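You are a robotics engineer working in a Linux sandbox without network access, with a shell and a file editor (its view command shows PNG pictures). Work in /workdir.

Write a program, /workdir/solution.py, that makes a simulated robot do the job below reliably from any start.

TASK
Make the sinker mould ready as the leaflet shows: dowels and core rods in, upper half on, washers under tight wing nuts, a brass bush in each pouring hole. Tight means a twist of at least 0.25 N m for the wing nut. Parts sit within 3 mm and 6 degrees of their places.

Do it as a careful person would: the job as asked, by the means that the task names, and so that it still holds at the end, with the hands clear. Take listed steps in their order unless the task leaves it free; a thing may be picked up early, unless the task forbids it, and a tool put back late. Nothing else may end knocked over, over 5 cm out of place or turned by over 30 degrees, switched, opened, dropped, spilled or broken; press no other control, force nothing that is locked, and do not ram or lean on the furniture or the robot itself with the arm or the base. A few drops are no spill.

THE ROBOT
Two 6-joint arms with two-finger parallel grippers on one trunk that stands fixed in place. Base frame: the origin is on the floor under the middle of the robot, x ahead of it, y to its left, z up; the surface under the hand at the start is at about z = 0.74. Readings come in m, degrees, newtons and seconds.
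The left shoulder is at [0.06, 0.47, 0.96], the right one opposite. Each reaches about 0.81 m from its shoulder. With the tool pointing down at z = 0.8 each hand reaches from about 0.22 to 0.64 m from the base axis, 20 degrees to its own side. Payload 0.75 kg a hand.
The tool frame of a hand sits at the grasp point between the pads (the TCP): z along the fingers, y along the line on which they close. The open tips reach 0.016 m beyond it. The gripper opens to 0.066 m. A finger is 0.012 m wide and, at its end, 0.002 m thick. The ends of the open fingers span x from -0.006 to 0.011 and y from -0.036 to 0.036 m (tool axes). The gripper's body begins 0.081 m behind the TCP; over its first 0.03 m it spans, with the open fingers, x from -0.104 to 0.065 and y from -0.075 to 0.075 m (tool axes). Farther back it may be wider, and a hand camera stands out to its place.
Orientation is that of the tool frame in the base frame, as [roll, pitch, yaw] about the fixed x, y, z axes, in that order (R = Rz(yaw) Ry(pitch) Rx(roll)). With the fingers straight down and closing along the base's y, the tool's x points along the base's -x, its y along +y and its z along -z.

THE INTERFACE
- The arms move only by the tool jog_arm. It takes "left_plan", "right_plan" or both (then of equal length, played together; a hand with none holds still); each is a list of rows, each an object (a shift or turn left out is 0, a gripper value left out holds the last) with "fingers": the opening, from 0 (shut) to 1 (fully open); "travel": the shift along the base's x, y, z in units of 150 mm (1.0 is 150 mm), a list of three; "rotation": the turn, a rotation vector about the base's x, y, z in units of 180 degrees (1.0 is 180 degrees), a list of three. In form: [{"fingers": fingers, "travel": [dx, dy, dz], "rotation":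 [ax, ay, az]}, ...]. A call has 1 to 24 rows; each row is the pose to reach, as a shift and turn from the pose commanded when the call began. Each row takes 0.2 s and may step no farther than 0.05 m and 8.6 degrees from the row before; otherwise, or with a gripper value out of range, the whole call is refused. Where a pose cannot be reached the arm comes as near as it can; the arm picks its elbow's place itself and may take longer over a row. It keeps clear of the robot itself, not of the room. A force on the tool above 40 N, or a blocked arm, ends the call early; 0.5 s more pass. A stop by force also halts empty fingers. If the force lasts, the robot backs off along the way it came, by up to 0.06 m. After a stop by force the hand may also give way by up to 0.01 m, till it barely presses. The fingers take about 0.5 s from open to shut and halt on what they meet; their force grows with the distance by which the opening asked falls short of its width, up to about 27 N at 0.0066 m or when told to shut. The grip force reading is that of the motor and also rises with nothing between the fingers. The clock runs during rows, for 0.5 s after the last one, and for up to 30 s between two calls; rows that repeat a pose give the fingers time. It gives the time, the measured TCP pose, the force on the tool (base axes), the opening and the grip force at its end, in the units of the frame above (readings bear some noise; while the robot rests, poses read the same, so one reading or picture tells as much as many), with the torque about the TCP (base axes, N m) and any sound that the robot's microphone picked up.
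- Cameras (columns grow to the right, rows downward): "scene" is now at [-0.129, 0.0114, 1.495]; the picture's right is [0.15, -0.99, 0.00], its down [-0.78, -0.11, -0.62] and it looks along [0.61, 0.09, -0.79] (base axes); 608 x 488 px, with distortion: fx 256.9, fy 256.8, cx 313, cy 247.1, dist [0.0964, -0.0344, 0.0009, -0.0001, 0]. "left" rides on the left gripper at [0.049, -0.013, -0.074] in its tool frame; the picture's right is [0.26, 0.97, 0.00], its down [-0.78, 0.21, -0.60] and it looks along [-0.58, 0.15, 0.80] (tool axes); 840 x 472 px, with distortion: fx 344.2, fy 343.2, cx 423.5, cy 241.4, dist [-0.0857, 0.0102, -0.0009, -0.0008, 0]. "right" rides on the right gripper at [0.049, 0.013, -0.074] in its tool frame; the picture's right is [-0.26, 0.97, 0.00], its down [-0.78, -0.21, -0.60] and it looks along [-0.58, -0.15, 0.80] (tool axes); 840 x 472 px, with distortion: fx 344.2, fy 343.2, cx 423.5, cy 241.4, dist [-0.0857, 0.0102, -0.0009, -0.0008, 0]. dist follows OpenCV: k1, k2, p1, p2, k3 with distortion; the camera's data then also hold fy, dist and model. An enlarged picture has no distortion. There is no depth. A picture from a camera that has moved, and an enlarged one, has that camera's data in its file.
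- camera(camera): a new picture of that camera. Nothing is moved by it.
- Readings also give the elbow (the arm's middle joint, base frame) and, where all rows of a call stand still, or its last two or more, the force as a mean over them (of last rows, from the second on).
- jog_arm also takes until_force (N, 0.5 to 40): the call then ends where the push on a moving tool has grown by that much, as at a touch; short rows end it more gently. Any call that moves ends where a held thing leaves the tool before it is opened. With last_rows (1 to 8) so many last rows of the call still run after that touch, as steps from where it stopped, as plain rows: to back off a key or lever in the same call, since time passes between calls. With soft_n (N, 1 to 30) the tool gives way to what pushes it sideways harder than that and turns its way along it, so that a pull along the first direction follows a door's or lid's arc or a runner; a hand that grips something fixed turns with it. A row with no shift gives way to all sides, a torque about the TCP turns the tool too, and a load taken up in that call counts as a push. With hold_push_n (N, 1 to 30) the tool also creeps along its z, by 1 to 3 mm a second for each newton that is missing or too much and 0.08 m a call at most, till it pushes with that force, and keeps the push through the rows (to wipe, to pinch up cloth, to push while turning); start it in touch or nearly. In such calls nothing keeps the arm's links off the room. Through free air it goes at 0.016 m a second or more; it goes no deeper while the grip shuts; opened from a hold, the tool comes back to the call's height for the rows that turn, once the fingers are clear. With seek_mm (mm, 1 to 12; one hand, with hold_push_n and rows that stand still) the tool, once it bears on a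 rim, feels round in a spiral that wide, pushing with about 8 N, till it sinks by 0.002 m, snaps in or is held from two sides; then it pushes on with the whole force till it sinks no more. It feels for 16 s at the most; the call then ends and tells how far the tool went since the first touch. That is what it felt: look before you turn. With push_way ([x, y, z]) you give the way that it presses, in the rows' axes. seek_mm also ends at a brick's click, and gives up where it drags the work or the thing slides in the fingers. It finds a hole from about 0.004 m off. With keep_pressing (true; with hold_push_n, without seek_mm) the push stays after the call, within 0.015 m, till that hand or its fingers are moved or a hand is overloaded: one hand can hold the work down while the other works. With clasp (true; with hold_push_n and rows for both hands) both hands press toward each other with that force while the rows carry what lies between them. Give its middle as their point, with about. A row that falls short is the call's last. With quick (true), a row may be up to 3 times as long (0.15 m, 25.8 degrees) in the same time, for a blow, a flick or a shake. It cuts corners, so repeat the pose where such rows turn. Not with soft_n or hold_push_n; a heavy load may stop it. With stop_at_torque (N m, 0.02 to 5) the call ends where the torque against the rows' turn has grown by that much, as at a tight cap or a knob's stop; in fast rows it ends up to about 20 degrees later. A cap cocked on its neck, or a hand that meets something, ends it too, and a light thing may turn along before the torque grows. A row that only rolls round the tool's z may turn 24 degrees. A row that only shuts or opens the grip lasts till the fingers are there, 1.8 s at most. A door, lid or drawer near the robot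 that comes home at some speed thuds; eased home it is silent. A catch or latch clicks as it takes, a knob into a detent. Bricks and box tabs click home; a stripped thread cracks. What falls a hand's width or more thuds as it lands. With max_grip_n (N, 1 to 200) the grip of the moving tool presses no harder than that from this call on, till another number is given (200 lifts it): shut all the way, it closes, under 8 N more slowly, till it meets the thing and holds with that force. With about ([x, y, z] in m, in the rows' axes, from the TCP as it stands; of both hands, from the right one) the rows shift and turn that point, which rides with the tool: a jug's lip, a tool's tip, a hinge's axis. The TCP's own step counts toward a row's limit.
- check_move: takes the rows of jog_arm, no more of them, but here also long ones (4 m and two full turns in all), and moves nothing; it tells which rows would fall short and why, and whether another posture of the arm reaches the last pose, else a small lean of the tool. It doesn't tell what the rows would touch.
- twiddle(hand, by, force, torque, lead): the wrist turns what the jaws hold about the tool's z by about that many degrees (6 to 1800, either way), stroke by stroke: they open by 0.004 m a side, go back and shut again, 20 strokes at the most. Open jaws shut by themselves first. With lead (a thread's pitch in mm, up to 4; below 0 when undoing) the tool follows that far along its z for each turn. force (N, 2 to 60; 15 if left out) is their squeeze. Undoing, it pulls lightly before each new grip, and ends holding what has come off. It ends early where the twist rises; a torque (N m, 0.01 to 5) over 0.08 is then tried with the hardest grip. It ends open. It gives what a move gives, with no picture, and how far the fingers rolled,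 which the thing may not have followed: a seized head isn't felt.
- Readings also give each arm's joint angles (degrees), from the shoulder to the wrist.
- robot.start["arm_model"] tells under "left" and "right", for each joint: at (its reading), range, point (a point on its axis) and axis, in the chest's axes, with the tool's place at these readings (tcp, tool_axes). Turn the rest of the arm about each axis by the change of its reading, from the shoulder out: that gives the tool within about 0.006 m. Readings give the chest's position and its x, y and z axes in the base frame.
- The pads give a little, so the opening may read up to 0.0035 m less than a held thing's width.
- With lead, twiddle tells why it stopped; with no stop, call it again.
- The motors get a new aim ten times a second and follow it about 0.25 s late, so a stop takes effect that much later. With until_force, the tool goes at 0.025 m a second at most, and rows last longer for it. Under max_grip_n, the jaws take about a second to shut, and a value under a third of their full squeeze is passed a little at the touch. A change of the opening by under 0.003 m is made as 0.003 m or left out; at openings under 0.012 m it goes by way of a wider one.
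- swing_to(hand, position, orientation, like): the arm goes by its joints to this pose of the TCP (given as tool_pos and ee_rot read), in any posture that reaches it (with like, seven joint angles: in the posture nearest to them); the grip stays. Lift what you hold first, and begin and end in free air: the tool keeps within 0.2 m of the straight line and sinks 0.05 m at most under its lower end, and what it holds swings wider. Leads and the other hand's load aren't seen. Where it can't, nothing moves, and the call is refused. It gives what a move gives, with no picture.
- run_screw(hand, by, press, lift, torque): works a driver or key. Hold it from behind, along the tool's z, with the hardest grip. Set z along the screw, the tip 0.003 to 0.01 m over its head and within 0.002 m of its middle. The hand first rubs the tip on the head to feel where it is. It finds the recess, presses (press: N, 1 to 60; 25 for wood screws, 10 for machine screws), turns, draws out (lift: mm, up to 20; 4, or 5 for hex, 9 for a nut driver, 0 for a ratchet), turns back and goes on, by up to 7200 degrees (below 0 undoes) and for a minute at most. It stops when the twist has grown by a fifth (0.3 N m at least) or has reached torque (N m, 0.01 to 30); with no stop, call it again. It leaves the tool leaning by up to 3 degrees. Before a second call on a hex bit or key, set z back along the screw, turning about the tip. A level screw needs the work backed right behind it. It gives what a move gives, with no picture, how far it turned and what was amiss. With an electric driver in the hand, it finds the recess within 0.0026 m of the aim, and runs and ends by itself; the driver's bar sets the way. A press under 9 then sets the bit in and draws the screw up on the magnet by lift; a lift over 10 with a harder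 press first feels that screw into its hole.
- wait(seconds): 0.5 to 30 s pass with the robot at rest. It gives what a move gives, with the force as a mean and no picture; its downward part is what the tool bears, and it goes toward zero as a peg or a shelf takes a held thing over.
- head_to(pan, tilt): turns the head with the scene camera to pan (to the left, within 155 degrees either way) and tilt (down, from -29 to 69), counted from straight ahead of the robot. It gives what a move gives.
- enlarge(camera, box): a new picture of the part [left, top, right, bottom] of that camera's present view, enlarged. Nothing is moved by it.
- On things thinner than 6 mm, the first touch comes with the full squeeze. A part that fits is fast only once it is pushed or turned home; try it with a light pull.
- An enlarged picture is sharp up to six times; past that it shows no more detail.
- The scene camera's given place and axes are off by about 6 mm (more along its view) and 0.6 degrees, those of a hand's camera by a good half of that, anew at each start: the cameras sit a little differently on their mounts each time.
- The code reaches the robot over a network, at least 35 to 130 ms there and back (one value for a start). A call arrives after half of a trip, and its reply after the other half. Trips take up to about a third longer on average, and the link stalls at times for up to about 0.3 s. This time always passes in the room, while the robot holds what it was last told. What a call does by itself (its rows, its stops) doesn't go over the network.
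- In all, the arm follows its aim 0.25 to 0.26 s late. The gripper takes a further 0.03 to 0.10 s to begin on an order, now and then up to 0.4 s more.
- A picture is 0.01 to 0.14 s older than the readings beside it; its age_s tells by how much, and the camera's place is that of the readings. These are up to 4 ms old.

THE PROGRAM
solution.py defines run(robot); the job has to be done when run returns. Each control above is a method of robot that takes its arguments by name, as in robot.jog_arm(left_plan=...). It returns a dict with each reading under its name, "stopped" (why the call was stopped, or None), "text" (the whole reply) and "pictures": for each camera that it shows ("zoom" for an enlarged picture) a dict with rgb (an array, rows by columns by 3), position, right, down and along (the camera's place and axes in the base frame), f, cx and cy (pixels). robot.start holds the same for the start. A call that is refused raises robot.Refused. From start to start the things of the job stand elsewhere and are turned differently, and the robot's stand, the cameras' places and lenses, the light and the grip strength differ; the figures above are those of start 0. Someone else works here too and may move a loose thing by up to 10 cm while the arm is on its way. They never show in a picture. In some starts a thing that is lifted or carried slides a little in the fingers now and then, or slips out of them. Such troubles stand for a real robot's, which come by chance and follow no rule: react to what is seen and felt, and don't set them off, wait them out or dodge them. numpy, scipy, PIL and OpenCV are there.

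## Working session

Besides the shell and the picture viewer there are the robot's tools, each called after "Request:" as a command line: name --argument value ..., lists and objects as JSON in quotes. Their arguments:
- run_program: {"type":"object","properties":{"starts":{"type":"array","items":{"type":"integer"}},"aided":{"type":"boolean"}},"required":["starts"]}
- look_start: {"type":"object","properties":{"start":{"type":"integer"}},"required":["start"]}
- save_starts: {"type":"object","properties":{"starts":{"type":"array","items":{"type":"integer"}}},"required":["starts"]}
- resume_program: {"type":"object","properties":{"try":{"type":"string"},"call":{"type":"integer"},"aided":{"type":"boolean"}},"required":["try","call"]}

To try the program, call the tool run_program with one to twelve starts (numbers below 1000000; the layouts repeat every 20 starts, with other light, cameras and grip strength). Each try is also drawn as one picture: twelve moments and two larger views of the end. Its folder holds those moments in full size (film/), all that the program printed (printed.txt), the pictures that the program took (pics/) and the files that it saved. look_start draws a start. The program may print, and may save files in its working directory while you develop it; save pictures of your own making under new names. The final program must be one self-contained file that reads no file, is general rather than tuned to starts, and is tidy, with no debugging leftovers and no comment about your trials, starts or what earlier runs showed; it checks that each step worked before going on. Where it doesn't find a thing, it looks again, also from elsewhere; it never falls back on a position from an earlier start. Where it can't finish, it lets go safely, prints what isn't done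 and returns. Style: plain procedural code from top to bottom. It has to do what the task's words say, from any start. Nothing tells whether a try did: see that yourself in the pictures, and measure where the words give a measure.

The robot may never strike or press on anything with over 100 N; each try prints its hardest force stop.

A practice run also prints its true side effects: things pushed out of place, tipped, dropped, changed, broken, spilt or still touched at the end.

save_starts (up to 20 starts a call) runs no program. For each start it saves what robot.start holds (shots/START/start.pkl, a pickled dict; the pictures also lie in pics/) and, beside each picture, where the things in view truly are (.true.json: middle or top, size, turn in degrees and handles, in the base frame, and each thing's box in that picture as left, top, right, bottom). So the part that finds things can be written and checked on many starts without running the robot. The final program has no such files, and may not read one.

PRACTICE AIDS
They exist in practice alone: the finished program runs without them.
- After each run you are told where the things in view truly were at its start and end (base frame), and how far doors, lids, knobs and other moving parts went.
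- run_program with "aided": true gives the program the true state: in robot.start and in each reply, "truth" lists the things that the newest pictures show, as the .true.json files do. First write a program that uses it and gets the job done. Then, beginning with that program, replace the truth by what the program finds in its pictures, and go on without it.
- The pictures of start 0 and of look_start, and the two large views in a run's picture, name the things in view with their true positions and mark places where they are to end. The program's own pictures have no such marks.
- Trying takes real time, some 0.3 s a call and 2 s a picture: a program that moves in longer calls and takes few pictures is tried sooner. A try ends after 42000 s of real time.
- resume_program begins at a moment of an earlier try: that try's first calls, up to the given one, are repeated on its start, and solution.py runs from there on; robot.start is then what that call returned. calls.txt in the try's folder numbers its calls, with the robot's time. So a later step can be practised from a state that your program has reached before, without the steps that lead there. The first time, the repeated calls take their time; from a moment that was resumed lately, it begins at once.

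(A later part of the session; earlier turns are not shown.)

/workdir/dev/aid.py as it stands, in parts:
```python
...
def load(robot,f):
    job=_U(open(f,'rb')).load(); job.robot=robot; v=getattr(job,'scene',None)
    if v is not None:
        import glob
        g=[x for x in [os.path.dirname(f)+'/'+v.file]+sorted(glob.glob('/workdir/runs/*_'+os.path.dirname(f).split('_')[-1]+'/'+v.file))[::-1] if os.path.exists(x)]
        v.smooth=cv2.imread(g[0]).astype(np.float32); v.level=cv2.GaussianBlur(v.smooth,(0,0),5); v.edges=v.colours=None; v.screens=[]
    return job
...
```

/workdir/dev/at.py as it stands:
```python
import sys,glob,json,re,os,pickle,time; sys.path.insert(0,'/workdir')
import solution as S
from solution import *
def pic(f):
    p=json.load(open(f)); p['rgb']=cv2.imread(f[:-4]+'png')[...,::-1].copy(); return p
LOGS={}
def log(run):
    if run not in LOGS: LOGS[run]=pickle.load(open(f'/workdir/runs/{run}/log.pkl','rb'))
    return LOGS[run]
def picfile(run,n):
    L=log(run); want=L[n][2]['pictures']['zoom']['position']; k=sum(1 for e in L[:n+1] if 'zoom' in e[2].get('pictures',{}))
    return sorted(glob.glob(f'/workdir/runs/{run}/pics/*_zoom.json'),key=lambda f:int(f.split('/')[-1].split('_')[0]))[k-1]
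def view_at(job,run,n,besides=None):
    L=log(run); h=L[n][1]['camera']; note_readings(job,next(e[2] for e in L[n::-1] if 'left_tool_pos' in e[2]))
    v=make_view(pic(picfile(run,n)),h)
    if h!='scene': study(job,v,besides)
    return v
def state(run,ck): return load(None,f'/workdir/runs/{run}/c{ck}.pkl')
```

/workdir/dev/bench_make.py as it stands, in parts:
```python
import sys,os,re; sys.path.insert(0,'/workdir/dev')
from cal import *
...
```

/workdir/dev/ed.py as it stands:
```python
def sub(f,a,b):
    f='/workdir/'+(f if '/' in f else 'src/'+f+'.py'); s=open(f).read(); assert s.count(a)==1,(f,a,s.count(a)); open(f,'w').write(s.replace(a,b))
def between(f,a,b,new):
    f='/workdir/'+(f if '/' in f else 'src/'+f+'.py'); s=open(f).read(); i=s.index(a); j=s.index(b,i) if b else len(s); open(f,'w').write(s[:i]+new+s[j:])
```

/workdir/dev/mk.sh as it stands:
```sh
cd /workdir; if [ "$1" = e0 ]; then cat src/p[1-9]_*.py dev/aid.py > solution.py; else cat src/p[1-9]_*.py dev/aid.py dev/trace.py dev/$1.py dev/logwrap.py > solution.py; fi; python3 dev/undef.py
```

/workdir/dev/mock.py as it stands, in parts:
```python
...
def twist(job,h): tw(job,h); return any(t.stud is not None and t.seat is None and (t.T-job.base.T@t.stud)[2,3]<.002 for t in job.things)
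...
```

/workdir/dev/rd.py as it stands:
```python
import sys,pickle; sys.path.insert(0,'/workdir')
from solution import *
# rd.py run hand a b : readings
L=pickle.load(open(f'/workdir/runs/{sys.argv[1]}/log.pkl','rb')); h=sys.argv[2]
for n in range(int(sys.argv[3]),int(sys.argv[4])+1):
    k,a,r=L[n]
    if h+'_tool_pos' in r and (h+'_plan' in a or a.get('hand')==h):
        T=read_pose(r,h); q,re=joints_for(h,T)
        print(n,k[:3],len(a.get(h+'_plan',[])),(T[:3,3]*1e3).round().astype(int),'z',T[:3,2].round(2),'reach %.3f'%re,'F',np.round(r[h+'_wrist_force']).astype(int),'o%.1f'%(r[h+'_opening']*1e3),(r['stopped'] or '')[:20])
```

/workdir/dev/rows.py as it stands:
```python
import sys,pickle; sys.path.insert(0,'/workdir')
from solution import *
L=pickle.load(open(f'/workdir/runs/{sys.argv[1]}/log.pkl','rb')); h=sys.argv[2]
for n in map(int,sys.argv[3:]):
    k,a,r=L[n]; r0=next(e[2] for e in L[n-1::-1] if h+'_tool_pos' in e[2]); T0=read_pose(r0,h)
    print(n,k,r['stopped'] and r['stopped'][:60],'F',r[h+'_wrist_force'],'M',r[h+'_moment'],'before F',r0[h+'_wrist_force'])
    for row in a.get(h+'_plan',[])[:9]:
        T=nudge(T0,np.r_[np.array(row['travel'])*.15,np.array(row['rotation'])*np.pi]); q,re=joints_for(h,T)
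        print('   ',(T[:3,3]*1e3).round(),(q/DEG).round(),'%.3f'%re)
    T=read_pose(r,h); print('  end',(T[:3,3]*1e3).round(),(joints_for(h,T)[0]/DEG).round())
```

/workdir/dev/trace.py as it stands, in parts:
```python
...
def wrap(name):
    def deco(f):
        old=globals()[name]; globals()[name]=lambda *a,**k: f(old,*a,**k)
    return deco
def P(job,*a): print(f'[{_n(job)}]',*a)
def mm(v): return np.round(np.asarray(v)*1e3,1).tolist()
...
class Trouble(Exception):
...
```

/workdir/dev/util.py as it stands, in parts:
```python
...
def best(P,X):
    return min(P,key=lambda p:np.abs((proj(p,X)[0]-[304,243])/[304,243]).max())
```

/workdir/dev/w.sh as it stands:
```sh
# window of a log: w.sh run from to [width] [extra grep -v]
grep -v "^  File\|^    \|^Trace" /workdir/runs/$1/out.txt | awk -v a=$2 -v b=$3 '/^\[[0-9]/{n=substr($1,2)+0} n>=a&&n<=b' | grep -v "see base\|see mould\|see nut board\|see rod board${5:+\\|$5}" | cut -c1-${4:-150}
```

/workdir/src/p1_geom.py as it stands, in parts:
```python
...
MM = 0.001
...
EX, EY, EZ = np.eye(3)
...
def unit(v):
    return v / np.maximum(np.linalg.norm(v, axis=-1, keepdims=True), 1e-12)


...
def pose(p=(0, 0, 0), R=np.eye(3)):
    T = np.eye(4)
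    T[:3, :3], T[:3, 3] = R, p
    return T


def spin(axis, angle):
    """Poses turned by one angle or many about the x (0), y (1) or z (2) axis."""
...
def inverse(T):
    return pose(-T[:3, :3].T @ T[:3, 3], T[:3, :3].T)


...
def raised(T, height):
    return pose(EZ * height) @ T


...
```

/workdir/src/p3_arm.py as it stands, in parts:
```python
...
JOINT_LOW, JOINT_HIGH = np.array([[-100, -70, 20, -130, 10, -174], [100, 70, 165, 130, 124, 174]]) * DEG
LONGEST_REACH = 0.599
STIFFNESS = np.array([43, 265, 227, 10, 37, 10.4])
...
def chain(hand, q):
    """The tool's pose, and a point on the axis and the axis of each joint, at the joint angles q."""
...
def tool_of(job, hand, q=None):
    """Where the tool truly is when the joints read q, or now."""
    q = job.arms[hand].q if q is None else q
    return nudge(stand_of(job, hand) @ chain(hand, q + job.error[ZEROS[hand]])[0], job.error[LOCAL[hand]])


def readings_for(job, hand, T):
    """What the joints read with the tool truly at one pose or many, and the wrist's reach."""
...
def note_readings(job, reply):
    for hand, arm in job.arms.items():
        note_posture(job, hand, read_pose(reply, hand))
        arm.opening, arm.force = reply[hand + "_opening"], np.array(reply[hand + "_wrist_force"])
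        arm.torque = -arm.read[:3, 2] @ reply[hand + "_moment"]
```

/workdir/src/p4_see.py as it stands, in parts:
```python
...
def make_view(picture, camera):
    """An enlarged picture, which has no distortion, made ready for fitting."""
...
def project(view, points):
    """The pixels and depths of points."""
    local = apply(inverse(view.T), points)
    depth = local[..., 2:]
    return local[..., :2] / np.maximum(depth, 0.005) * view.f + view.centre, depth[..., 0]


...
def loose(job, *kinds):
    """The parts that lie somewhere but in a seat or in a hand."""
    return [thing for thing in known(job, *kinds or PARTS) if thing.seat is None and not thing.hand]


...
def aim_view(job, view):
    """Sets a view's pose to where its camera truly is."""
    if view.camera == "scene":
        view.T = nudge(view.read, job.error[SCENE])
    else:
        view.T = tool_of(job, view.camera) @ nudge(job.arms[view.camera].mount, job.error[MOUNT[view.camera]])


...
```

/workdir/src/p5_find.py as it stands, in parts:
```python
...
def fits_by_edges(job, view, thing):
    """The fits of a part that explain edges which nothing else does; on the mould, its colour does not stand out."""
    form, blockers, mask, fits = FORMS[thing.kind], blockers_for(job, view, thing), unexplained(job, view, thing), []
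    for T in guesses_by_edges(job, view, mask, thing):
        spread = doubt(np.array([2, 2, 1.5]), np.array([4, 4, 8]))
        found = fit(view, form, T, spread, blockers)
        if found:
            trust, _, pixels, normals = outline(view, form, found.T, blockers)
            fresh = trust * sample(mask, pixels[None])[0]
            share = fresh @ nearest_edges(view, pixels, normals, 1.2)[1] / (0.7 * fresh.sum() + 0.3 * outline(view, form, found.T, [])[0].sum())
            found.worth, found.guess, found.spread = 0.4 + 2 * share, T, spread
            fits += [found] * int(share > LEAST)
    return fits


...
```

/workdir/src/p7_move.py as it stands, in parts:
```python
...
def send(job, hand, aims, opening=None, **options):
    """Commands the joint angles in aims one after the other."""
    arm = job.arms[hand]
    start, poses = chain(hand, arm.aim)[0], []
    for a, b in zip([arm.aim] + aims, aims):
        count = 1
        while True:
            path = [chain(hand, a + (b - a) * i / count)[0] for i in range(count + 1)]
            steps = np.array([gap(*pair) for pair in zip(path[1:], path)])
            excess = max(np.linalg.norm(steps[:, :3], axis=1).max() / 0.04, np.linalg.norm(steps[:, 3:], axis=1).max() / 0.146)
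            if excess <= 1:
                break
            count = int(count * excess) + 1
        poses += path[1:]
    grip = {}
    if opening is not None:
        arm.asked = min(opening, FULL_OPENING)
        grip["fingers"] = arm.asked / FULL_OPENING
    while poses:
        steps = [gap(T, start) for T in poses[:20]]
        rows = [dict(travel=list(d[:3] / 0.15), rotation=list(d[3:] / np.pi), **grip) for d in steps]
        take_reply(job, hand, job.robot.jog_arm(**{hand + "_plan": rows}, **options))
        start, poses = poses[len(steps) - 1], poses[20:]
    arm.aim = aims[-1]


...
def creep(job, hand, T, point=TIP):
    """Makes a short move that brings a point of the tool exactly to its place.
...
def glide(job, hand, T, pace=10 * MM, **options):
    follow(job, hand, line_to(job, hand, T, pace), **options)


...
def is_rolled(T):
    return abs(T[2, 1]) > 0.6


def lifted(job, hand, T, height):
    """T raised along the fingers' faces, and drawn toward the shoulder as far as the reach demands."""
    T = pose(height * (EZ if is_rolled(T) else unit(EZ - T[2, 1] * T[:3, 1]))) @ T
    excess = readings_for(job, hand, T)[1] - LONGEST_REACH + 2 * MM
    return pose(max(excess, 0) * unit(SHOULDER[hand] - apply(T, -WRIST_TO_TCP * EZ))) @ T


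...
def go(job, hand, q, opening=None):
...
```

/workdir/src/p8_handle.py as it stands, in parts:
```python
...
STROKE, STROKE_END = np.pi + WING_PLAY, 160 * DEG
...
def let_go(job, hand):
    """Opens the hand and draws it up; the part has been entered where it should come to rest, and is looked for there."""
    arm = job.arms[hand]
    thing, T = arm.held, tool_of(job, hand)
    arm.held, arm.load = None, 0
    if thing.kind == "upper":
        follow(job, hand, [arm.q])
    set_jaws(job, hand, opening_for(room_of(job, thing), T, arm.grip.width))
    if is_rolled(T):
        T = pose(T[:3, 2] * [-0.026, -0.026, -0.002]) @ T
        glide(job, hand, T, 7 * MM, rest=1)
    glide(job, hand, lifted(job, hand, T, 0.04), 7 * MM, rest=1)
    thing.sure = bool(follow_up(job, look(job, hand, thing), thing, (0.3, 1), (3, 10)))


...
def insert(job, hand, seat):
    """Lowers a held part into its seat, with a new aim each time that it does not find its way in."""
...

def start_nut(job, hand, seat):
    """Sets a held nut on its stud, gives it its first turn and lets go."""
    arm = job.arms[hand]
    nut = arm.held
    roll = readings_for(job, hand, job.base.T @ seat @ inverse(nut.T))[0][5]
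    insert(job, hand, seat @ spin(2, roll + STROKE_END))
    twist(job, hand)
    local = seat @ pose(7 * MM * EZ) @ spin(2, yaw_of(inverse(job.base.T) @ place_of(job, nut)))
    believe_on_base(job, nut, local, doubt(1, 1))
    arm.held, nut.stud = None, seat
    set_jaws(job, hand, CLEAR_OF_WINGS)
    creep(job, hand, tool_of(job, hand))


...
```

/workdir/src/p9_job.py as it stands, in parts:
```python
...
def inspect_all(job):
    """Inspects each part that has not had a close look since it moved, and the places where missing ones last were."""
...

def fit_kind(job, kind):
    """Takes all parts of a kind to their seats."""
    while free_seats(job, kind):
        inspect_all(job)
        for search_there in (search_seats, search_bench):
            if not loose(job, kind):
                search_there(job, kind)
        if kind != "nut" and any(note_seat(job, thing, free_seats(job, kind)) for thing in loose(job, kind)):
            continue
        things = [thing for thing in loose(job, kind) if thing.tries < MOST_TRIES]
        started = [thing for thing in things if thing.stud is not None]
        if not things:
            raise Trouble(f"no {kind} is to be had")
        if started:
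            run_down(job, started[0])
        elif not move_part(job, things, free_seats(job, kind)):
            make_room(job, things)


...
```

```bash
cd /workdir && python3 dev/rd.py 037_start118 right 468 476; python3 dev/rows.py 037_start118 right 472 524; python3 dev/rd.py 037_start123 right 406 430;  python3 dev/rows.py 037_start123 right 411 412 415
```

```text
468 swi 0 [468 -63 767] z [ 0.11  0.18 -0.98] reach 0.535 F [5 5 0] o61.8 
469 jog 1 [468 -63 767] z [ 0.11  0.19 -0.98] reach 0.534 F [5 5 2] o51.8 
470 jog 9 [468 -63 806] z [ 0.07  0.15 -0.99] reach 0.547 F [ -1   0 -12] o51.8 
472 jog 7 [451 -67 812] z [ 0.01  0.09 -1.  ] reach 0.550 F [-10 -12  -5] o51.8 stopped in row 4 (ri
473 jog 11 [460 -61 914] z [ 0.02  0.12 -0.99] reach 0.574 F [ -1   0 -12] o51.8 
474 swi 0 [460 -60 916] z [ 0.02  0.12 -0.99] reach 0.574 F [-1 -1 -8] o51.8 
476 jog 5 [458 -53 808] z [ 0.11  0.19 -0.98] reach 0.536 F [ 5  4 -2] o51.8 
472 jog_arm stopped in row 4 (right hand): the force on the tool passed  F [-10.2, -12.1, -5.3] M [0.16, -0.14, 0.01] before F [-1.4, -0.3, -12.2]
    [467. -64. 837.] [ 44.  46.  61.   4.  64. -13.] 0.549
    [464. -67. 868.] [ 44.  43.  60.   4.  68. -13.] 0.551
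    [432. -51. 863.] [47. 40. 67.  3. 63. -9.] 0.536
    [397. -39. 857.] [51. 37. 74.  3. 58. -4.] 0.518
    [362. -31. 852.] [55. 34. 80.  2. 53.  1.] 0.499
    [360. -33. 816.] [55. 38. 80.  2. 51.  0.] 0.499
    [360. -33. 816.] [55. 38. 80.  2. 51.  0.] 0.499
  end [451. -67. 812.] [ 45.  49.  61.   4.  66. -11.]
524 jog_arm stopped in row 4 (right hand): the force on the tool passed  F [-11.0, -12.2, -4.4] M [0.17, -0.15, -0.06] before F [-1.2, -2.3, -10.5]
    [456. -53. 837.] [ 45.  46.  62.   4.  63. -12.] 0.548
    [454. -56. 867.] [ 45.  43.  61.   4.  67. -12.] 0.550
    [425. -44. 862.] [48. 40. 67.  3. 62. -7.] 0.535
    [394. -37. 858.] [52. 37. 74.  3. 58. -3.] 0.518
    [363. -32. 852.] [55. 34. 80.  2. 53.  1.] 0.499
    [362. -34. 816.] [55. 38. 80.  2. 52.  1.] 0.499
    [362. -34. 816.] [55. 38. 80.  2. 52.  1.] 0.499
  end [440. -58. 812.] [ 46.  48.  62.   3.  66. -10.]
406 swi 0 [ 604 -230  780] z [ 0.08  0.34 -0.94] reach 0.555 F [10  3  1] o61.4 
407 swi 0 [ 602 -231  774] z [ 0.08  0.34 -0.94] reach 0.553 F [12  4 -2] o61.4 
408 jog 1 [ 601 -231  773] z [ 0.08  0.34 -0.94] reach 0.552 F [9 2 0] o52.1 
409 jog 9 [ 602 -224  816] z [ 0.03  0.35 -0.94] reach 0.564 F [ -1   0 -12] o52.1 
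411 jog 11 [ 540 -108  811] z [ 0.01  0.33 -0.94] reach 0.564 F [-14 -11  -5] o52.1 stopped in row 7 (ri
412 jog 12 [ 550 -102  893] z [-0.    0.35 -0.94] reach 0.586 F [ 14   9 -14] o52.1 
413 swi 0 [549 -98 896] z [-0.01  0.37 -0.93] reach 0.587 F [ -4  -2 -10] o52.1 
415 jog 20 [ 545 -132  935] z [-0.08  0.33 -0.94] reach 0.594 F [-16  -8  -7] o52.1 stopped in row 6 (ri
416 jog 2 [ 546 -121  966] z [-0.05  0.38 -0.92] reach 0.598 F [-21 -12 -10] o51.8 
417 swi 0 [ 544 -117  969] z [-0.07  0.4  -0.91] reach 0.598 F [-7 -4 -5] o51.8 
419 jog 20 [ 540 -132  963] z [-0.12  0.38 -0.92] reach 0.597 F [-20  -9  -8] o51.8 stopped in row 5 (ri
420 jog 3 [ 539 -121  998] z [-0.09  0.44 -0.89] reach 0.601 F [12  6 -1] o51.8 
421 swi 0 [ 537 -116 1002] z [-0.1   0.47 -0.88] reach 0.601 F [ 4  2 -8] o51.8 
423 jog 18 [ 534 -116  980] z [-0.14  0.47 -0.87] reach 0.598 F [-21 -10  -8] o51.8 stopped in row 4 (ri
424 jog 3 [ 531 -107  993] z [-0.14  0.52 -0.85] reach 0.598 F [27 14  0] o51.8 
425 swi 0 [ 528 -101  998] z [-0.16  0.54 -0.82] reach 0.598 F [-2 -1 -8] o51.8 
427 jog 19 [ 529 -125  983] z [-0.2   0.51 -0.84] reach 0.596 F [-22  -9  -9] o51.8 stopped in row 4 (ri
428 jog 2 [ 526 -116  989] z [-0.21  0.55 -0.8 ] reach 0.596 F [ -8  -3 -11] o51.8 
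429 swi 0 [ 523 -109  999] z [-0.23  0.59 -0.78] reach 0.596 F [-22 -10 -10] o51.8 
430 jog 16 [ 521 -118  979] z [-0.27  0.57 -0.77] reach 0.593 F [-21  -9  -8] o51.8 stopped in row 4 (ri
411 jog_arm stopped in row 7 (right hand): the force on the tool passed  F [-13.8, -10.8, -4.6] M [0.13, -0.16, -0.08] before F [-0.7, -0.1, -11.6]
    [ 598. -219.  829.] [ 18.  52.  54.  22.  67. 102.] 0.565
    [ 584. -184.  830.] [ 22.  52.  54.  22.  66. 106.] 0.564
    [ 567. -150.  831.] [ 26.  51.  55.  21.  64. 110.] 0.563
    [ 549. -117.  831.] [ 30.  51.  55.  20.  63. 115.] 0.562
    [528. -86. 832.] [ 34.  51.  56.  19.  61. 119.] 0.561
    [506. -55. 834.] [ 38.  50.  56.  19.  60. 123.] 0.560
    [481. -25. 835.] [ 42.  50.  57.  18.  58. 127.] 0.559
    [454.   3. 837.] [ 46.  50.  57.  17.  57. 131.] 0.558
    [425.  29. 839.] [ 49.  49.  58.  17.  55. 135.] 0.557
  end [ 540. -108.  811.] [ 32.  53.  54.  18.  63. 117.]
412 jog_arm None F [13.6, 8.9, -14.0] M [0.16, -0.16, -0.07] before F [-13.8, -10.8, -4.6]
    [ 545. -103.  831.] [ 32.  52.  54.  19.  63. 117.] 0.565
    [549. -98. 851.] [ 32.  50.  53.  19.  63. 118.] 0.566
    [550. -98. 865.] [ 32.  49.  52.  19.  64. 118.] 0.567
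    [550. -98. 874.] [ 32.  49.  52.  19.  65. 118.] 0.569
    [550. -98. 883.] [ 32.  48.  51.  19.  66. 119.] 0.570
    [549. -99. 892.] [ 32.  48.  50.  19.  67. 119.] 0.571
    [549. -99. 901.] [ 32.  47.  49.  19.  69. 120.] 0.573
    [549. -99. 910.] [ 32.  47.  48.  19.  70. 120.] 0.575
    [549. -99. 919.] [ 32.  47.  47.  18.  71. 120.] 0.576
  end [ 550. -102.  893.] [ 31.  52.  41.  18.  77. 122.]
415 jog_arm stopped in row 6 (right hand): the force on the tool passed  F [-15.9, -8.5, -7.4] M [-0.3, 0.13, 0.07] before F [-4.2, -2.2, -10.3]
    [ 545. -100.  925.] [ 31.  50.  39.  20.  80. 123.] 0.589
    [ 540. -102.  953.] [ 31.  48.  37.  20.  83. 124.] 0.590
    [ 533. -107.  981.] [ 31.  46.  37.  20.  86. 125.] 0.591
    [ 542. -139.  977.] [ 28.  45.  39.  18.  87. 115.] 0.588
    [ 550. -172.  973.] [ 26.  43.  42.  15.  88. 105.] 0.584
    [ 554. -205.  970.] [24. 41. 45. 13. 89. 95.] 0.580
    [ 557. -238.  967.] [21. 40. 48. 10. 89. 85.] 0.574
    [ 557. -271.  965.] [19. 38. 52.  8. 89. 74.] 0.568
    [ 555. -303.  963.] [16. 36. 55.  6. 90. 64.] 0.562
  end [ 545. -132.  935.] [ 29.  51.  34.  19.  89. 116.]
```

```bash
cd /workdir && python3 - <<'E'
import sys; sys.path.insert(0,'dev')
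from ed import *
sub('p7_move','''    arm = job.arms[hand]
    start, poses = chain(hand, arm.aim)[0], []
''','''    arm = job.arms[hand]
    start, poses, longest = chain(hand, arm.aim)[0], [], (0.011, 0.04) if arm.load else (0.04, 0.146)
''')
sub('p7_move','''            excess = max(np.linalg.norm(steps[:, :3], axis=1).max() / 0.04, np.linalg.norm(steps[:, 3:], axis=1).max() / 0.146)
''','''            excess = (np.linalg.norm(steps.reshape(-1, 2, 3), axis=2) / longest).max()
''')
sub('p7_move','''    """Commands the joint angles in aims one after the other."""''','''    """Commands the joint angles in aims one after the other, slowly under a load."""''')
sub('p7_move','''    """T raised along the fingers' faces, and drawn toward the shoulder as far as the reach demands."""
    T = pose(height * (EZ if is_rolled(T) else unit(EZ - T[2, 1] * T[:3, 1]))) @ T
    excess = readings_for(job, hand, T)[1] - LONGEST_REACH + 2 * MM
''','''    """T raised along the fingers' faces, and drawn toward the shoulder as far as the reach demands; a load shortens that."""
    most = LONGEST_REACH - 2 * MM
    if job.arms[hand].load:
        most = np.clip(readings_for(job, hand, T)[1] + 8 * MM, LADEN_REACH, most)
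    T = pose(height * (EZ if is_rolled(T) else unit(EZ - T[2, 1] * T[:3, 1]))) @ T
    excess = readings_for(job, hand, T)[1] - most
''')
sub('p3_arm','LONGEST_REACH = 0.599','LONGEST_REACH, LADEN_REACH = 0.599, 0.57')
E
cat dev/ed.py dev/ns.py; python3 dev/ns.py 037; bash dev/w.sh 037_start122 898 936 150 | tail -32
```

```text
def sub(f,a,b):
    f='/workdir/'+(f if '/' in f else 'src/'+f+'.py'); s=open(f).read(); assert s.count(a)==1,(f,a,s.count(a)); open(f,'w').write(s.replace(a,b))
def between(f,a,b,new):
    f='/workdir/'+(f if '/' in f else 'src/'+f+'.py'); s=open(f).read(); i=s.index(a); j=s.index(b,i) if b else len(s); open(f,'w').write(s[:i]+new+s[j:])
import sys,glob,re,pickle; sys.path.insert(0,'/workdir')
from solution import *
for d in sorted(sum([glob.glob(f'/workdir/runs/{r}_start*') for r in sys.argv[1:]],[])):
    try: lines=open(d+'/out.txt').read().split('\n'); L=pickle.load(open(d+'/log.pkl','rb'))
    except Exception: continue
    for i,l in enumerate(lines):
        if 'INSERT' in l and '62.0]' in l:
            seq=[];res=''
            for m in lines[i+1:]:
                if 'misfit' in m:
                    n=int(m[1:m.index(']')]); v=eval(re.search(r'misfit (\[\[.*?\]\])',m).group(1))[0]; F=re.search(r'F \[(.*)\]',m).group(1).split()
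                    if not seq or seq[-1][0]!=n: seq.append((n,v,float(F[2])))
                elif 'on stud' in m or '!!' in m: res=m[:32]; break
            if not seq: continue
            n=seq[-1][0]; h='left' if L[n][1].get('hand')=='left' else 'right'
            print(d[14:],' '.join(f'({v[0]},{v[1]},{v[2]}|{F:.0f})' for _,v,F in seq[-4:]),'o',[round(L[k][2][h+'_opening']*1e3,1) for k in range(n-3,n+3) if h+'_opening' in L[k][2]],res)
037_start116 (1.5,-0.3,12.3|0) (-0.4,-0.2,11.1|0) (-0.6,-1.5,9.3|5) (-0.5,-1.6,9.3|8) o [14.8, 14.8, 14.8, 14.8, 14.8, 14.8] [647]   on stud 7.7 yaw -17 (162
037_start116 (0.3,0.3,11.7|1) (0.6,0.7,9.2|6) (1.6,1.3,8.4|7) (2.5,2.1,7.6|8) o [14.8, 14.8, 14.8, 14.8, 14.0, 14.0] !! the nut is not on its stud
037_start116 (0.2,0.2,11.5|1) (0.6,0.3,9.6|1) (0.8,0.5,8.3|8) (0.9,0.6,8.2|10) o [14.8, 15.6, 13.8, 13.8, 13.8, 13.8] [1072]   on stud 8.3 yaw -85 (-1
037_start117 (0.0,0.0,10.9|1) (0.3,-0.6,7.8|7) (0.5,-0.4,7.8|11) (1.0,-0.1,7.0|12) o [15.0, 15.0, 15.0, 15.2, 15.0, 14.1] [595]   on stud 7.9 yaw 100 (-10
037_start117 (0.5,-0.3,10.5|1) (-0.4,-0.5,8.3|8) (-0.3,-0.7,8.0|12) (-0.1,-1.3,6.7|14) o [15.0, 15.2, 15.0, 15.4, 14.1, 14.1] [736]   on stud 7.9 yaw 168 (145
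037_start119 (0.2,-0.3,10.6|0) (0.0,0.2,8.0|5) (0.2,0.3,7.9|10) (0.1,0.3,7.8|12) o [14.8, 15.0, 14.8, 14.8, 14.0] [598]   on stud 6.9 yaw -81 (-10
037_start119 (-0.2,-0.3,11.3|1) (0.1,-0.4,7.6|6) (0.3,-0.5,7.6|7) (0.3,-0.5,7.5|9) o [14.8, 14.8, 14.8, 14.8, 14.8, 14.8] [734]   on stud 7.2 yaw -25 (155
037_start122 (-0.4,-0.0,10.8|0) (-0.1,-1.0,8.4|5) (0.1,-1.1,8.3|11) (-0.1,-1.4,7.0|14) o [15.0, 14.1, 14.1, 14.4, 14.1, 14.1] [773]   on stud 8.0 yaw 137 (158
037_start122 (-0.0,-0.2,11.5|2) (-0.2,-0.3,7.8|4) (-0.2,-1.3,6.5|4) (0.1,-1.4,6.3|6) o [14.7, 14.7, 14.4, 14.1, 14.1, 14.1] !! the nut is not on its stud
037_start123 (0.5,0.2,11.3|1) (-0.1,-0.4,8.5|2) (0.0,-0.2,7.4|7) (0.2,-0.3,7.3|10) o [14.9, 14.9, 14.9, 14.9, 14.9, 14.9] [661]   on stud 8.1 yaw -13 (163
037_start123 (0.1,-0.1,11.3|-0) (1.3,-0.4,8.6|1) (1.5,0.0,7.9|6) (1.7,0.2,7.7|10) o [14.9, 14.2, 13.9, 13.9, 13.9, 13.9] [792]   on stud 8.2 yaw -85 (-10
037_start124 (0.1,0.3,11.1|1) (-0.0,0.2,8.0|6) (0.1,0.4,7.9|8) (0.4,0.6,7.7|12) o [14.1, 13.9, 13.9, 13.9, 13.9] [667]   on stud 9.0 yaw -90 (-11
037_start124 (-0.3,0.6,11.4|1) (0.4,0.4,9.6|3) (0.8,0.2,9.1|7) (0.8,-0.0,9.2|7) o [14.1, 14.1, 13.9, 13.9, 13.9, 14.1] [812]   on stud 7.7 yaw 124 (128
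037_start125 (-0.1,-0.0,11.0|1) (0.8,-0.6,8.3|5) (0.8,-0.7,8.3|9) (1.1,-0.8,8.0|11) o [15.0, 15.0, 15.0, 15.0, 14.0, 14.0] [584]   on stud 6.5 yaw 178 (155
037_start125 (0.4,-0.1,12.2|1) (0.5,0.4,7.9|6) (0.6,0.6,7.9|7) (0.7,0.6,7.8|9) o [15.0, 15.0, 15.0, 15.0, 14.9] [742]   on stud 6.4 yaw 80 (-107
[898] inspect nut#13 True [331.1, 37.1, 798.0] [1.8, -2.0, 0.0] tilt 2
[898] PICK nut#13 [332.9, 35.1, 798.0] up [-0.03, -0.0, 1.0] left grip 0 cost 0.9/0.1
[900]   see nut  0.76 w193 [-0.1, -0.1, 0.2, -0.5, -0.4, -0.2] tilt 1
[902]   see nut  0.71 w184 [-0.1, -0.0, 0.3, 1.6, -0.8, 0.4] tilt 3
[903]   jaws 25.3 -> 25.2 N 0.1
[910]   jaws 0.0 -> 15.0 N 23.0
[912]   see nut held 0.76 w174 [-0.2, 0.1, -0.2, 1.8, 0.4, 0.4] tilt 4
[912] INSERT [-106.0, 18.0, 62.0]
[915]   see nut held 0.75 w163 [0.1, 0.0, 0.0, 0.2, 0.6, -0.1] tilt 1
[920]   see nut held 0.76 w162 [-0.0, -0.0, -0.1, 0.0, 0.0, -0.1] tilt 0
[920]   misfit [[0.6, -0.0, 11.5]] F [  6.  -10.3   0.7]
[923]   misfit [[-0.7, 0.1, 9.7]] F [  5.7 -11.1   0. ]
[926]   misfit [[-0.0, -0.2, 11.5]] F [ 5.6 -9.8  2.1]
[927]   misfit [[-0.2, -0.3, 7.8]] F [  8.7 -14.8   4.1]
[928]   misfit [[-0.2, -1.3, 6.5]] F [  5.6 -12.2   3.9]
[929]   misfit [[0.1, -1.4, 6.3]] F [  6.  -10.3   6.2]
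[929]   misfit [[0.1, -1.4, 6.3]] F [  6.  -10.3   6.2]
[932]   jaws 58.0 -> 58.2 N 0.1
!! the nut is not on its stud
[934] CLEAR
```

```bash
cd /workdir && python3 - <<'E'
import sys; sys.path.insert(0,'dev')
from ed import *
between('p8_handle','def start_nut(','    local = seat @ pose(7','''def has_caught(job, hand):
    """Tells by a light pull whether the thread holds the nut."""
    T = tool_of(job, hand)
    for height in (3, 7):
        creep(job, hand, raised(T, height * MM))
    return (tool_of(job, hand) - T)[2, 3] < 4 * MM


def start_nut(job, hand, seat):
    """Sets a held nut on its stud, gives it its first turn and lets go."""
    arm = job.arms[hand]
    nut = arm.held
    for _ in range(4):
        roll = readings_for(job, hand, job.base.T @ seat @ inverse(nut.T))[0][5]
        insert(job, hand, seat @ spin(2, roll + STROKE_END))
        twist(job, hand)
        if has_caught(job, hand):
            break
        glide(job, hand, lifted(job, hand, tool_of(job, hand), 0.02), rest=1)
    else:
        raise Trouble("the nut does not catch")
''')
sub('p5_find','fits += [found] * int(share > LEAST)','fits += [found] * int(share > (0.53 if thing.kind == "nut" else 0.62))')
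sub('p9_job','''def fit_kind(job, kind):''','''def search_mould(job, kind):
    """Looks for a missing part all over the mould."""
    for x, y in product((-0.1, -0.035, 0.035, 0.1), (-0.03, 0.025)):
        if not loose(job, kind):
            job.hints.append((kind, job.base.T @ pose([x, y, 0])))
            inspect_all(job)


def fit_kind(job, kind):''')
sub('p9_job','(search_seats, search_bench):','(search_seats, search_mould, search_bench):')
open('dev/trace.py','a').write('''@wrap('has_caught')
def _(old,job,hand):
    T=tool_of(job,hand); F=job.arms[hand].force; r=old(job,hand); P(job,'CAUGHT' if r else '!NOT CAUGHT',mm((tool_of(job,hand)-T)[:3,3]),F,job.arms[hand].force); return r
''')
E
cat dev/e6.py dev/m.py; grep -n "dowel" runs/037_start123/out.txt | head -60 | cut -c1-150
```

```text
MOST_IDLE=4
import sys,cv2,numpy as np
# m.py run cols scale n1 n2 ... (n or n:x0,y0,x1,y1)
run,cols,sc=sys.argv[1],int(sys.argv[2]),float(sys.argv[3]); ims=[]
for a in sys.argv[4:]:
    n,*b=a.split(':'); r=run
    if '/' in n: r,n=n.split('/')
    im=cv2.imread(f'/workdir/runs/{r}/v{n}.jpg')
    if b: x0,y0,x1,y1=map(int,b[0].split(',')); im=im[y0:y1,x0:x1]
    im=cv2.resize(im,None,fx=sc,fy=sc,interpolation=cv2.INTER_AREA if sc<1 else cv2.INTER_CUBIC); cv2.putText(im,n,(4,16),0,.5,(0,255,255)); ims.append(im)
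h=max(i.shape[0] for i in ims); w=max(i.shape[1] for i in ims); W=np.zeros((h*((len(ims)+cols-1)//cols),w*cols,3),np.uint8)
for k,i in enumerate(ims): W[(k//cols)*h:(k//cols)*h+i.shape[0],(k%cols)*w:(k%cols)*w+i.shape[1]]=i
cv2.imwrite('/workdir/m.png',W)
9:[49] inspect dowel#3 True [661.4, -289.6, 744.9] [4.0, -1.1, -3.5] err[-0.6, -0.7, -3.7] tilt 89/90
10:[51] inspect dowel#4 True [687.1, -267.7, 755.7] [1.3, -0.6, -0.5] err[-3.5, 0.6, 0.2] tilt 0/0
45:[139] PICK dowel#4 [685.6, -267.8, 755.4] up [0.01, -0.01, 1.0] right grip 31 cost 3.3/1.5
46:[142]   see dowel  0.78 w67 [0.3, 0.1, -0.2, 0.3, -0.1, 0.1] err[-6.0, 1.3, 0.1] tilt 1/0
47:[144]   see dowel  0.79 w66 [0.2, -0.1, -0.1, 0.1, -0.0, 0.0] err[-5.8, 1.2, 0.0] tilt 1/0
50:[153]   see dowel held 0.82 w49 [-0.8, 0.0, -0.1, 0.2, 0.6, -0.1] err[-6.8, 0.4, 0.8] tilt 2/2
52:[155]   see dowel held 0.81 w49 [-0.1, -0.0, 0.2, -0.1, 0.1, 0.0] err[-6.2, 1.9, 0.7] tilt 0/0
54:[160]   see dowel held 0.80 w44 [-0.0, -0.0, 0.1, 0.1, 0.1, -0.1] err[-5.4, 1.6, -0.1] tilt 1/1
65:[168]   see dowel  0.76 w42 [-0.1, 0.2, 0.1, -0.1, 0.0, -0.0] err[-6.2, 1.0, 0.1] tilt 0/0
66:[168] SEATED dowel#4 [-0.2, -0.1, 0.1] 0.1
67:[168] PICK dowel#3 [663.0, -290.6, 741.1] up [0.01, 1.0, 0.02] right grip 81 cost 15.2/4.3
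68:[170]   see dowel  0.70 w62 [-4.1, 1.6, 4.6, 0.3, 2.1, 0.5] err[-7.0, 1.1, 0.7] tilt 87/90
69:[172]   see dowel  0.69 w62 [0.1, 0.2, -1.3, 0.1, -0.1, 0.6] err[-6.9, 1.3, -0.6] tilt 87/90
72:[180]   see dowel held 0.73 w34 [0.5, -0.1, 0.1, 0.1, -0.1, -0.3] err[-5.9, 1.9, -0.3] tilt 85/91
74:[183]   see dowel held 0.74 w32 [-0.1, 0.0, -0.1, 0.0, 0.3, -0.1] err[-6.3, 2.3, -0.3] tilt 90/87
76:[191]   see dowel  0.78 w63 [-0.2, 0.3, 0.0, 0.1, 0.1, -0.3] err[-6.3, 2.0, -0.1] tilt 90/90
77:[191] PICK dowel#3 [380.7, -119.0, 744.9] up [-1.0, 0.0, 0.0] left grip 46 cost 5.5/2.6
78:[196]   see dowel  0.76 w66 [0.1, -0.0, -0.1, -0.1, -0.1, 0.4] err[-6.2, 2.0, -0.2] tilt 90/90
79:[198]   see dowel  0.80 w67 [0.0, 0.0, 0.2, -0.0, -0.1, -0.0] err[-6.1, 2.1, -0.1] tilt 90/90
82:[207]   see dowel held 0.79 w35 [-0.8, 0.1, -0.3, -0.8, -0.1, -1.0] err[-7.5, 1.9, 0.5] tilt 89/91
84:[210]   see dowel held 0.82 w35 [0.0, 0.0, -0.1, 0.1, 0.1, 0.1] err[-5.0, 2.3, 0.4] tilt 0/179
86:[215]   see dowel held 0.81 w35 [-0.1, -0.0, -0.0, 0.0, -0.1, 0.0] err[-5.0, 2.6, 1.6] tilt 1/179
98:[224]   see dowel  0.80 w46 [0.2, 0.0, 1.0, 0.4, 0.2, -0.0] err[-5.5, 2.6, 1.0] tilt 0/180
99:[224] SEATED dowel#3 [-0.0, 0.1, 1.0] 0.5
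208:[391]   see dowel  0.81 w46 [0.1, 0.0, 1.1, 0.4, 0.2, -0.0] err[-6.1, 1.9, 1.1] tilt 0/180
209:[391] SEATED dowel#3 [-0.0, 0.1, 1.1] 0.5
210:[391]   see dowel  NOT SEEN [0.0, 0.0, 0.0, 0.0, 0.0, 0.0] err[-6.3, 0.9, 0.0] tilt 0/0
211:[394]   see dowel  0.77 w48 [-0.1, 0.1, 0.4, -0.5, -0.3, -0.0] err[-6.4, 1.0, 0.4] tilt 1/0
212:[394] SEATED dowel#4 [-0.1, -0.1, 0.4] 0.6
256:[460]   see dowel  0.77 w48 [0.0, 0.1, 1.9, 0.6, -0.4, 0.0] err[-5.7, 2.0, 1.9] tilt 1/180
257:[460] SEATED dowel#3 [-0.1, 0.0, 1.9] 0.8
258:[460]   see dowel  NOT SEEN [0.0, 0.0, 0.0, 0.0, 0.0, 0.0] err[-5.8, 1.0, 0.0] tilt 0/0
259:[462]   see dowel  0.81 w46 [-0.1, 0.0, -0.2, 0.0, -0.0, -0.0] err[-6.0, 1.0, -0.1] tilt 0/0
260:[462] SEATED dowel#4 [-0.0, -0.1, -0.2] 0.1
```

```bash
cd /workdir && cat > /tmp/c.py <<'E'
import sys; sys.path.insert(0,'/workdir/dev')
from at import *
run='037_start123'; L=log(run)
print([t for t in L[170][2]['truth'] if 'dowel' in t['name']])
ims=[]
for n in (49,170,172,180,191,196,198,207,224,168,144,153):
    p=pic(picfile(run,n)); best=None
    for t in L[n][2]['truth']:
        if 'dowel' in t['name']:
            d=np.linalg.norm(np.array(t['centre'])-p['position'])
            if best is None or d<best[0]: best=(d,t)
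    b=best[1].get('box') or best[1].get('boxes'); 
    if isinstance(b,dict): b=b.get('zoom')
    if not b: print(n,best[1]); continue
    c=np.array([(b[0]+b[2])/2,(b[1]+b[3])/2]).astype(int)
    im=cv2.getRectSubPix(p['rgb'],(180,180),tuple(map(float,c))); im=(255*(im/255)**.55).astype(np.uint8)
    im=cv2.resize(im,None,fx=1.6,fy=1.6,interpolation=cv2.INTER_CUBIC); cv2.putText(im,str(n),(4,16),0,.5,(255,255,0)); ims.append(im[...,::-1])
print(p['rgb'].shape,p['f'])
while len(ims)%4: ims.append(0*ims[0])
cv2.imwrite('/workdir/m.png',np.vstack([np.hstack(ims[i:i+4]) for i in range(0,len(ims),4)]))
E
python3 /tmp/c.py
```

```text
[{'name': 'steel dowel', 'centre': [0.666, -0.29, 0.745], 'size': [0.01, 0.01, 0.03], 'yaw': 90.0, 'tilt': 90, 'foot_top_z': [0.739, 0.751]}, {'name': 'steel dowel', 'centre': [0.422, -0.039, 0.772], 'size': [0.01, 0.01, 0.03], 'yaw': -23.0, 'tilt': 0, 'foot_top_z': [0.757, 0.787]}]
49 {'name': 'steel dowel', 'centre': [0.666, -0.29, 0.745], 'size': [0.01, 0.01, 0.03], 'yaw': 90.0, 'tilt': 90, 'foot_top_z': [0.739, 0.751]}
170 {'name': 'steel dowel', 'centre': [0.666, -0.29, 0.745], 'size': [0.01, 0.01, 0.03], 'yaw': 90.0, 'tilt': 90, 'foot_top_z': [0.739, 0.751]}
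172 {'name': 'steel dowel', 'centre': [0.666, -0.29, 0.745], 'size': [0.01, 0.01, 0.03], 'yaw': 90.0, 'tilt': 90, 'foot_top_z': [0.739, 0.751]}
180 {'name': 'steel dowel', 'centre': [0.665, -0.29, 0.787], 'size': [0.01, 0.01, 0.03], 'yaw': 99.0, 'tilt': 91, 'foot_top_z': [0.781, 0.793]}
191 {'name': 'steel dowel', 'centre': [0.387, -0.121, 0.745], 'size': [0.01, 0.01, 0.03], 'yaw': 60.0, 'tilt': 90, 'foot_top_z': [0.739, 0.751]}
196 {'name': 'steel dowel', 'centre': [0.387, -0.121, 0.745], 'size': [0.01, 0.01, 0.03], 'yaw': 60.0, 'tilt': 90, 'foot_top_z': [0.739, 0.751]}
198 {'name': 'steel dowel', 'centre': [0.387, -0.121, 0.745], 'size': [0.01, 0.01, 0.03], 'yaw': 60.0, 'tilt': 90, 'foot_top_z': [0.739, 0.751]}
207 {'name': 'steel dowel', 'centre': [0.386, -0.119, 0.788], 'size': [0.01, 0.01, 0.03], 'yaw': 67.0, 'tilt': 91, 'foot_top_z': [0.782, 0.794]}
224 {'name': 'steel dowel', 'centre': [0.427, 0.138, 0.772], 'size': [0.01, 0.01, 0.03], 'yaw': -150.0, 'tilt': 180, 'foot_top_z': [0.757, 0.787]}
168 {'name': 'steel dowel', 'centre': [0.422, -0.039, 0.772], 'size': [0.01, 0.01, 0.03], 'yaw': -23.0, 'tilt': 0, 'foot_top_z': [0.757, 0.787]}
144 {'name': 'steel dowel', 'centre': [0.666, -0.29, 0.745], 'size': [0.01, 0.01, 0.03], 'yaw': 90.0, 'tilt': 90, 'foot_top_z': [0.739, 0.751]}
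153 {'name': 'steel dowel', 'centre': [0.692, -0.27, 0.794], 'size': [0.01, 0.01, 0.03], 'yaw': -62.0, 'tilt': 2, 'foot_top_z': [0.779, 0.809]}
(475, 840, 3) 429.8Traceback (most recent call last):
  File "/tmp/c.py", line 20, in <module>
    cv2.imwrite('/workdir/m.png',np.vstack([np.hstack(ims[i:i+4]) for i in range(0,len(ims),4)]))
                                 ~~~~~~~~~^^^^^^^^^^^^^^^^^^^^^^^^^^^^^^^^^^^^^^^^^^^^^^^^^^^^^^
    return _nx.concatenate(arrs, 0, dtype=dtype, casting=casting)
           ~~~~~~~~~~~~~~~^^^^^^^^^^^^^^^^^^^^^^^^^^^^^^^^^^^^^^^
ValueError: need at least one array to concatenate
```

```bash
cd /workdir && cat > /tmp/c.py <<'E'
import sys; sys.path.insert(0,'/workdir/dev')
from at import *
run='037_start123'; L=log(run); job=state(run,168)
ims=[]
for n in (49,170,172,180,191,196,198,207,224,168,144,153):
    p=pic(picfile(run,n)); h=L[n][1]['camera']; note_readings(job,next(e[2] for e in L[n::-1] if 'left_tool_pos' in e[2]))
    v=make_view(p,h); aim_view(job,v); tip=tool_of(job,h)[:3,3]
    c=min([np.array(t['centre']) for t in L[n][2]['truth'] if 'dowel' in t['name']],key=lambda c:np.linalg.norm(c-tip)+(n==49)*(c[2]>.75))+[-.006,.002,0]
    c=project(v,c)[0]
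    im=cv2.getRectSubPix(p['rgb'],(160,160),tuple(map(float,c))); im=(255*(im/255)**.55).astype(np.uint8)
    im=cv2.resize(im,None,fx=1.9,fy=1.9,interpolation=cv2.INTER_CUBIC); cv2.putText(im,str(n),(4,16),0,.5,(255,255,0)); ims.append(im[...,::-1])
cv2.imwrite('/workdir/m.png',np.vstack([np.hstack(ims[i:i+4]) for i in range(0,len(ims),4)]))
E
python3 /tmp/c.py
```

```text
(no output)
```

View /workdir/m.png

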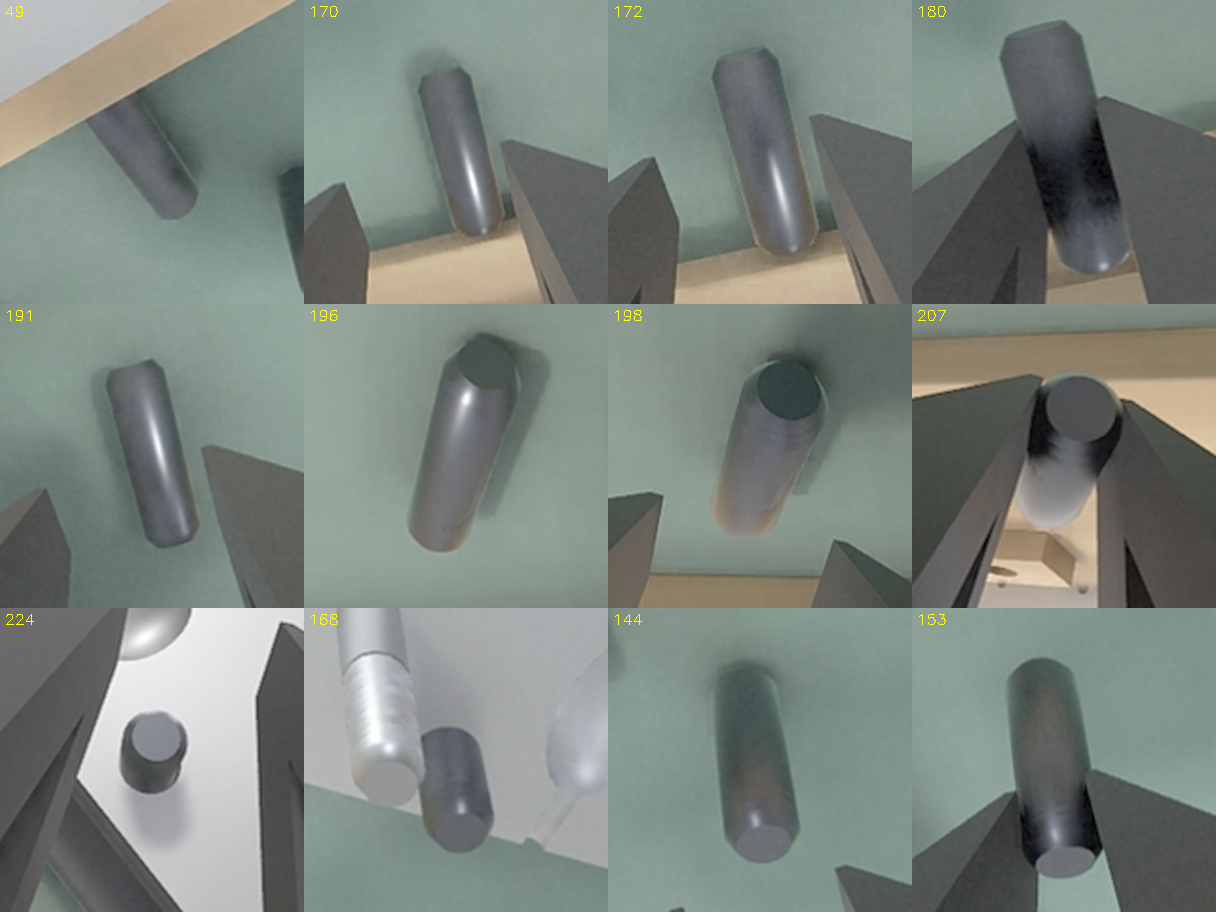

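```bash
cd /workdir && ls pics | head -30; ls data | head -40; ls data/s0 | head -10; find . -iname "*leaf*" | head; cat shots/0/*scene*.true.json | head -c 1500
```

```text
s0
s1
s10
s11
s15
s18
s22
s24
s25
s26
s27
s28
s3
s32
s33
s34
s36
s37
s39
s9
ba.pkl
calls.txt
job.pkl
job2.pkl
log.pkl
pics
printed.txt
solution.pycat: 'shots/0/*scene*.true.json': No such file or directory
```

```bash
cd /workdir && ls shots | head -30 | tr '\n' ' '; ls shots/0 shots/0/pics; ls data/s0/pics | grep png | head -14 | tr '\n' ' '; python3 - <<'E'
import cv2,glob,numpy as np
fs=sorted(glob.glob('/workdir/data/s0/pics/*_zoom.png'))[:10]
ims=[cv2.resize(cv2.imread(f),(243,195),interpolation=cv2.INTER_AREA) for f in fs]
cv2.imwrite('/workdir/m.png',np.vstack([np.hstack(ims[5:]),np.hstack(ims[:5])]))
E
```

```text
0 1 10 1002 11 12 13 14 15 16 17 18 19 2 20 21 3 4 5 500003 6 7 8 9 shots/0:
pics
start.pkl

shots/0/pics:
000_left.json
000_left.png
000_left.true.json
000_right.json
000_right.png
000_right.true.json
000_scene.json
000_scene.png
000_scene.true.json
000_left.png 000_right.png 000_scene.png 004_scene.png 005_zoom.png 006_zoom.png 007_zoom.png 008_zoom.png 009_zoom.png 010_zoom.png 011_zoom.png 012_zoom.png 013_zoom.png 014_zoom.png 
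```

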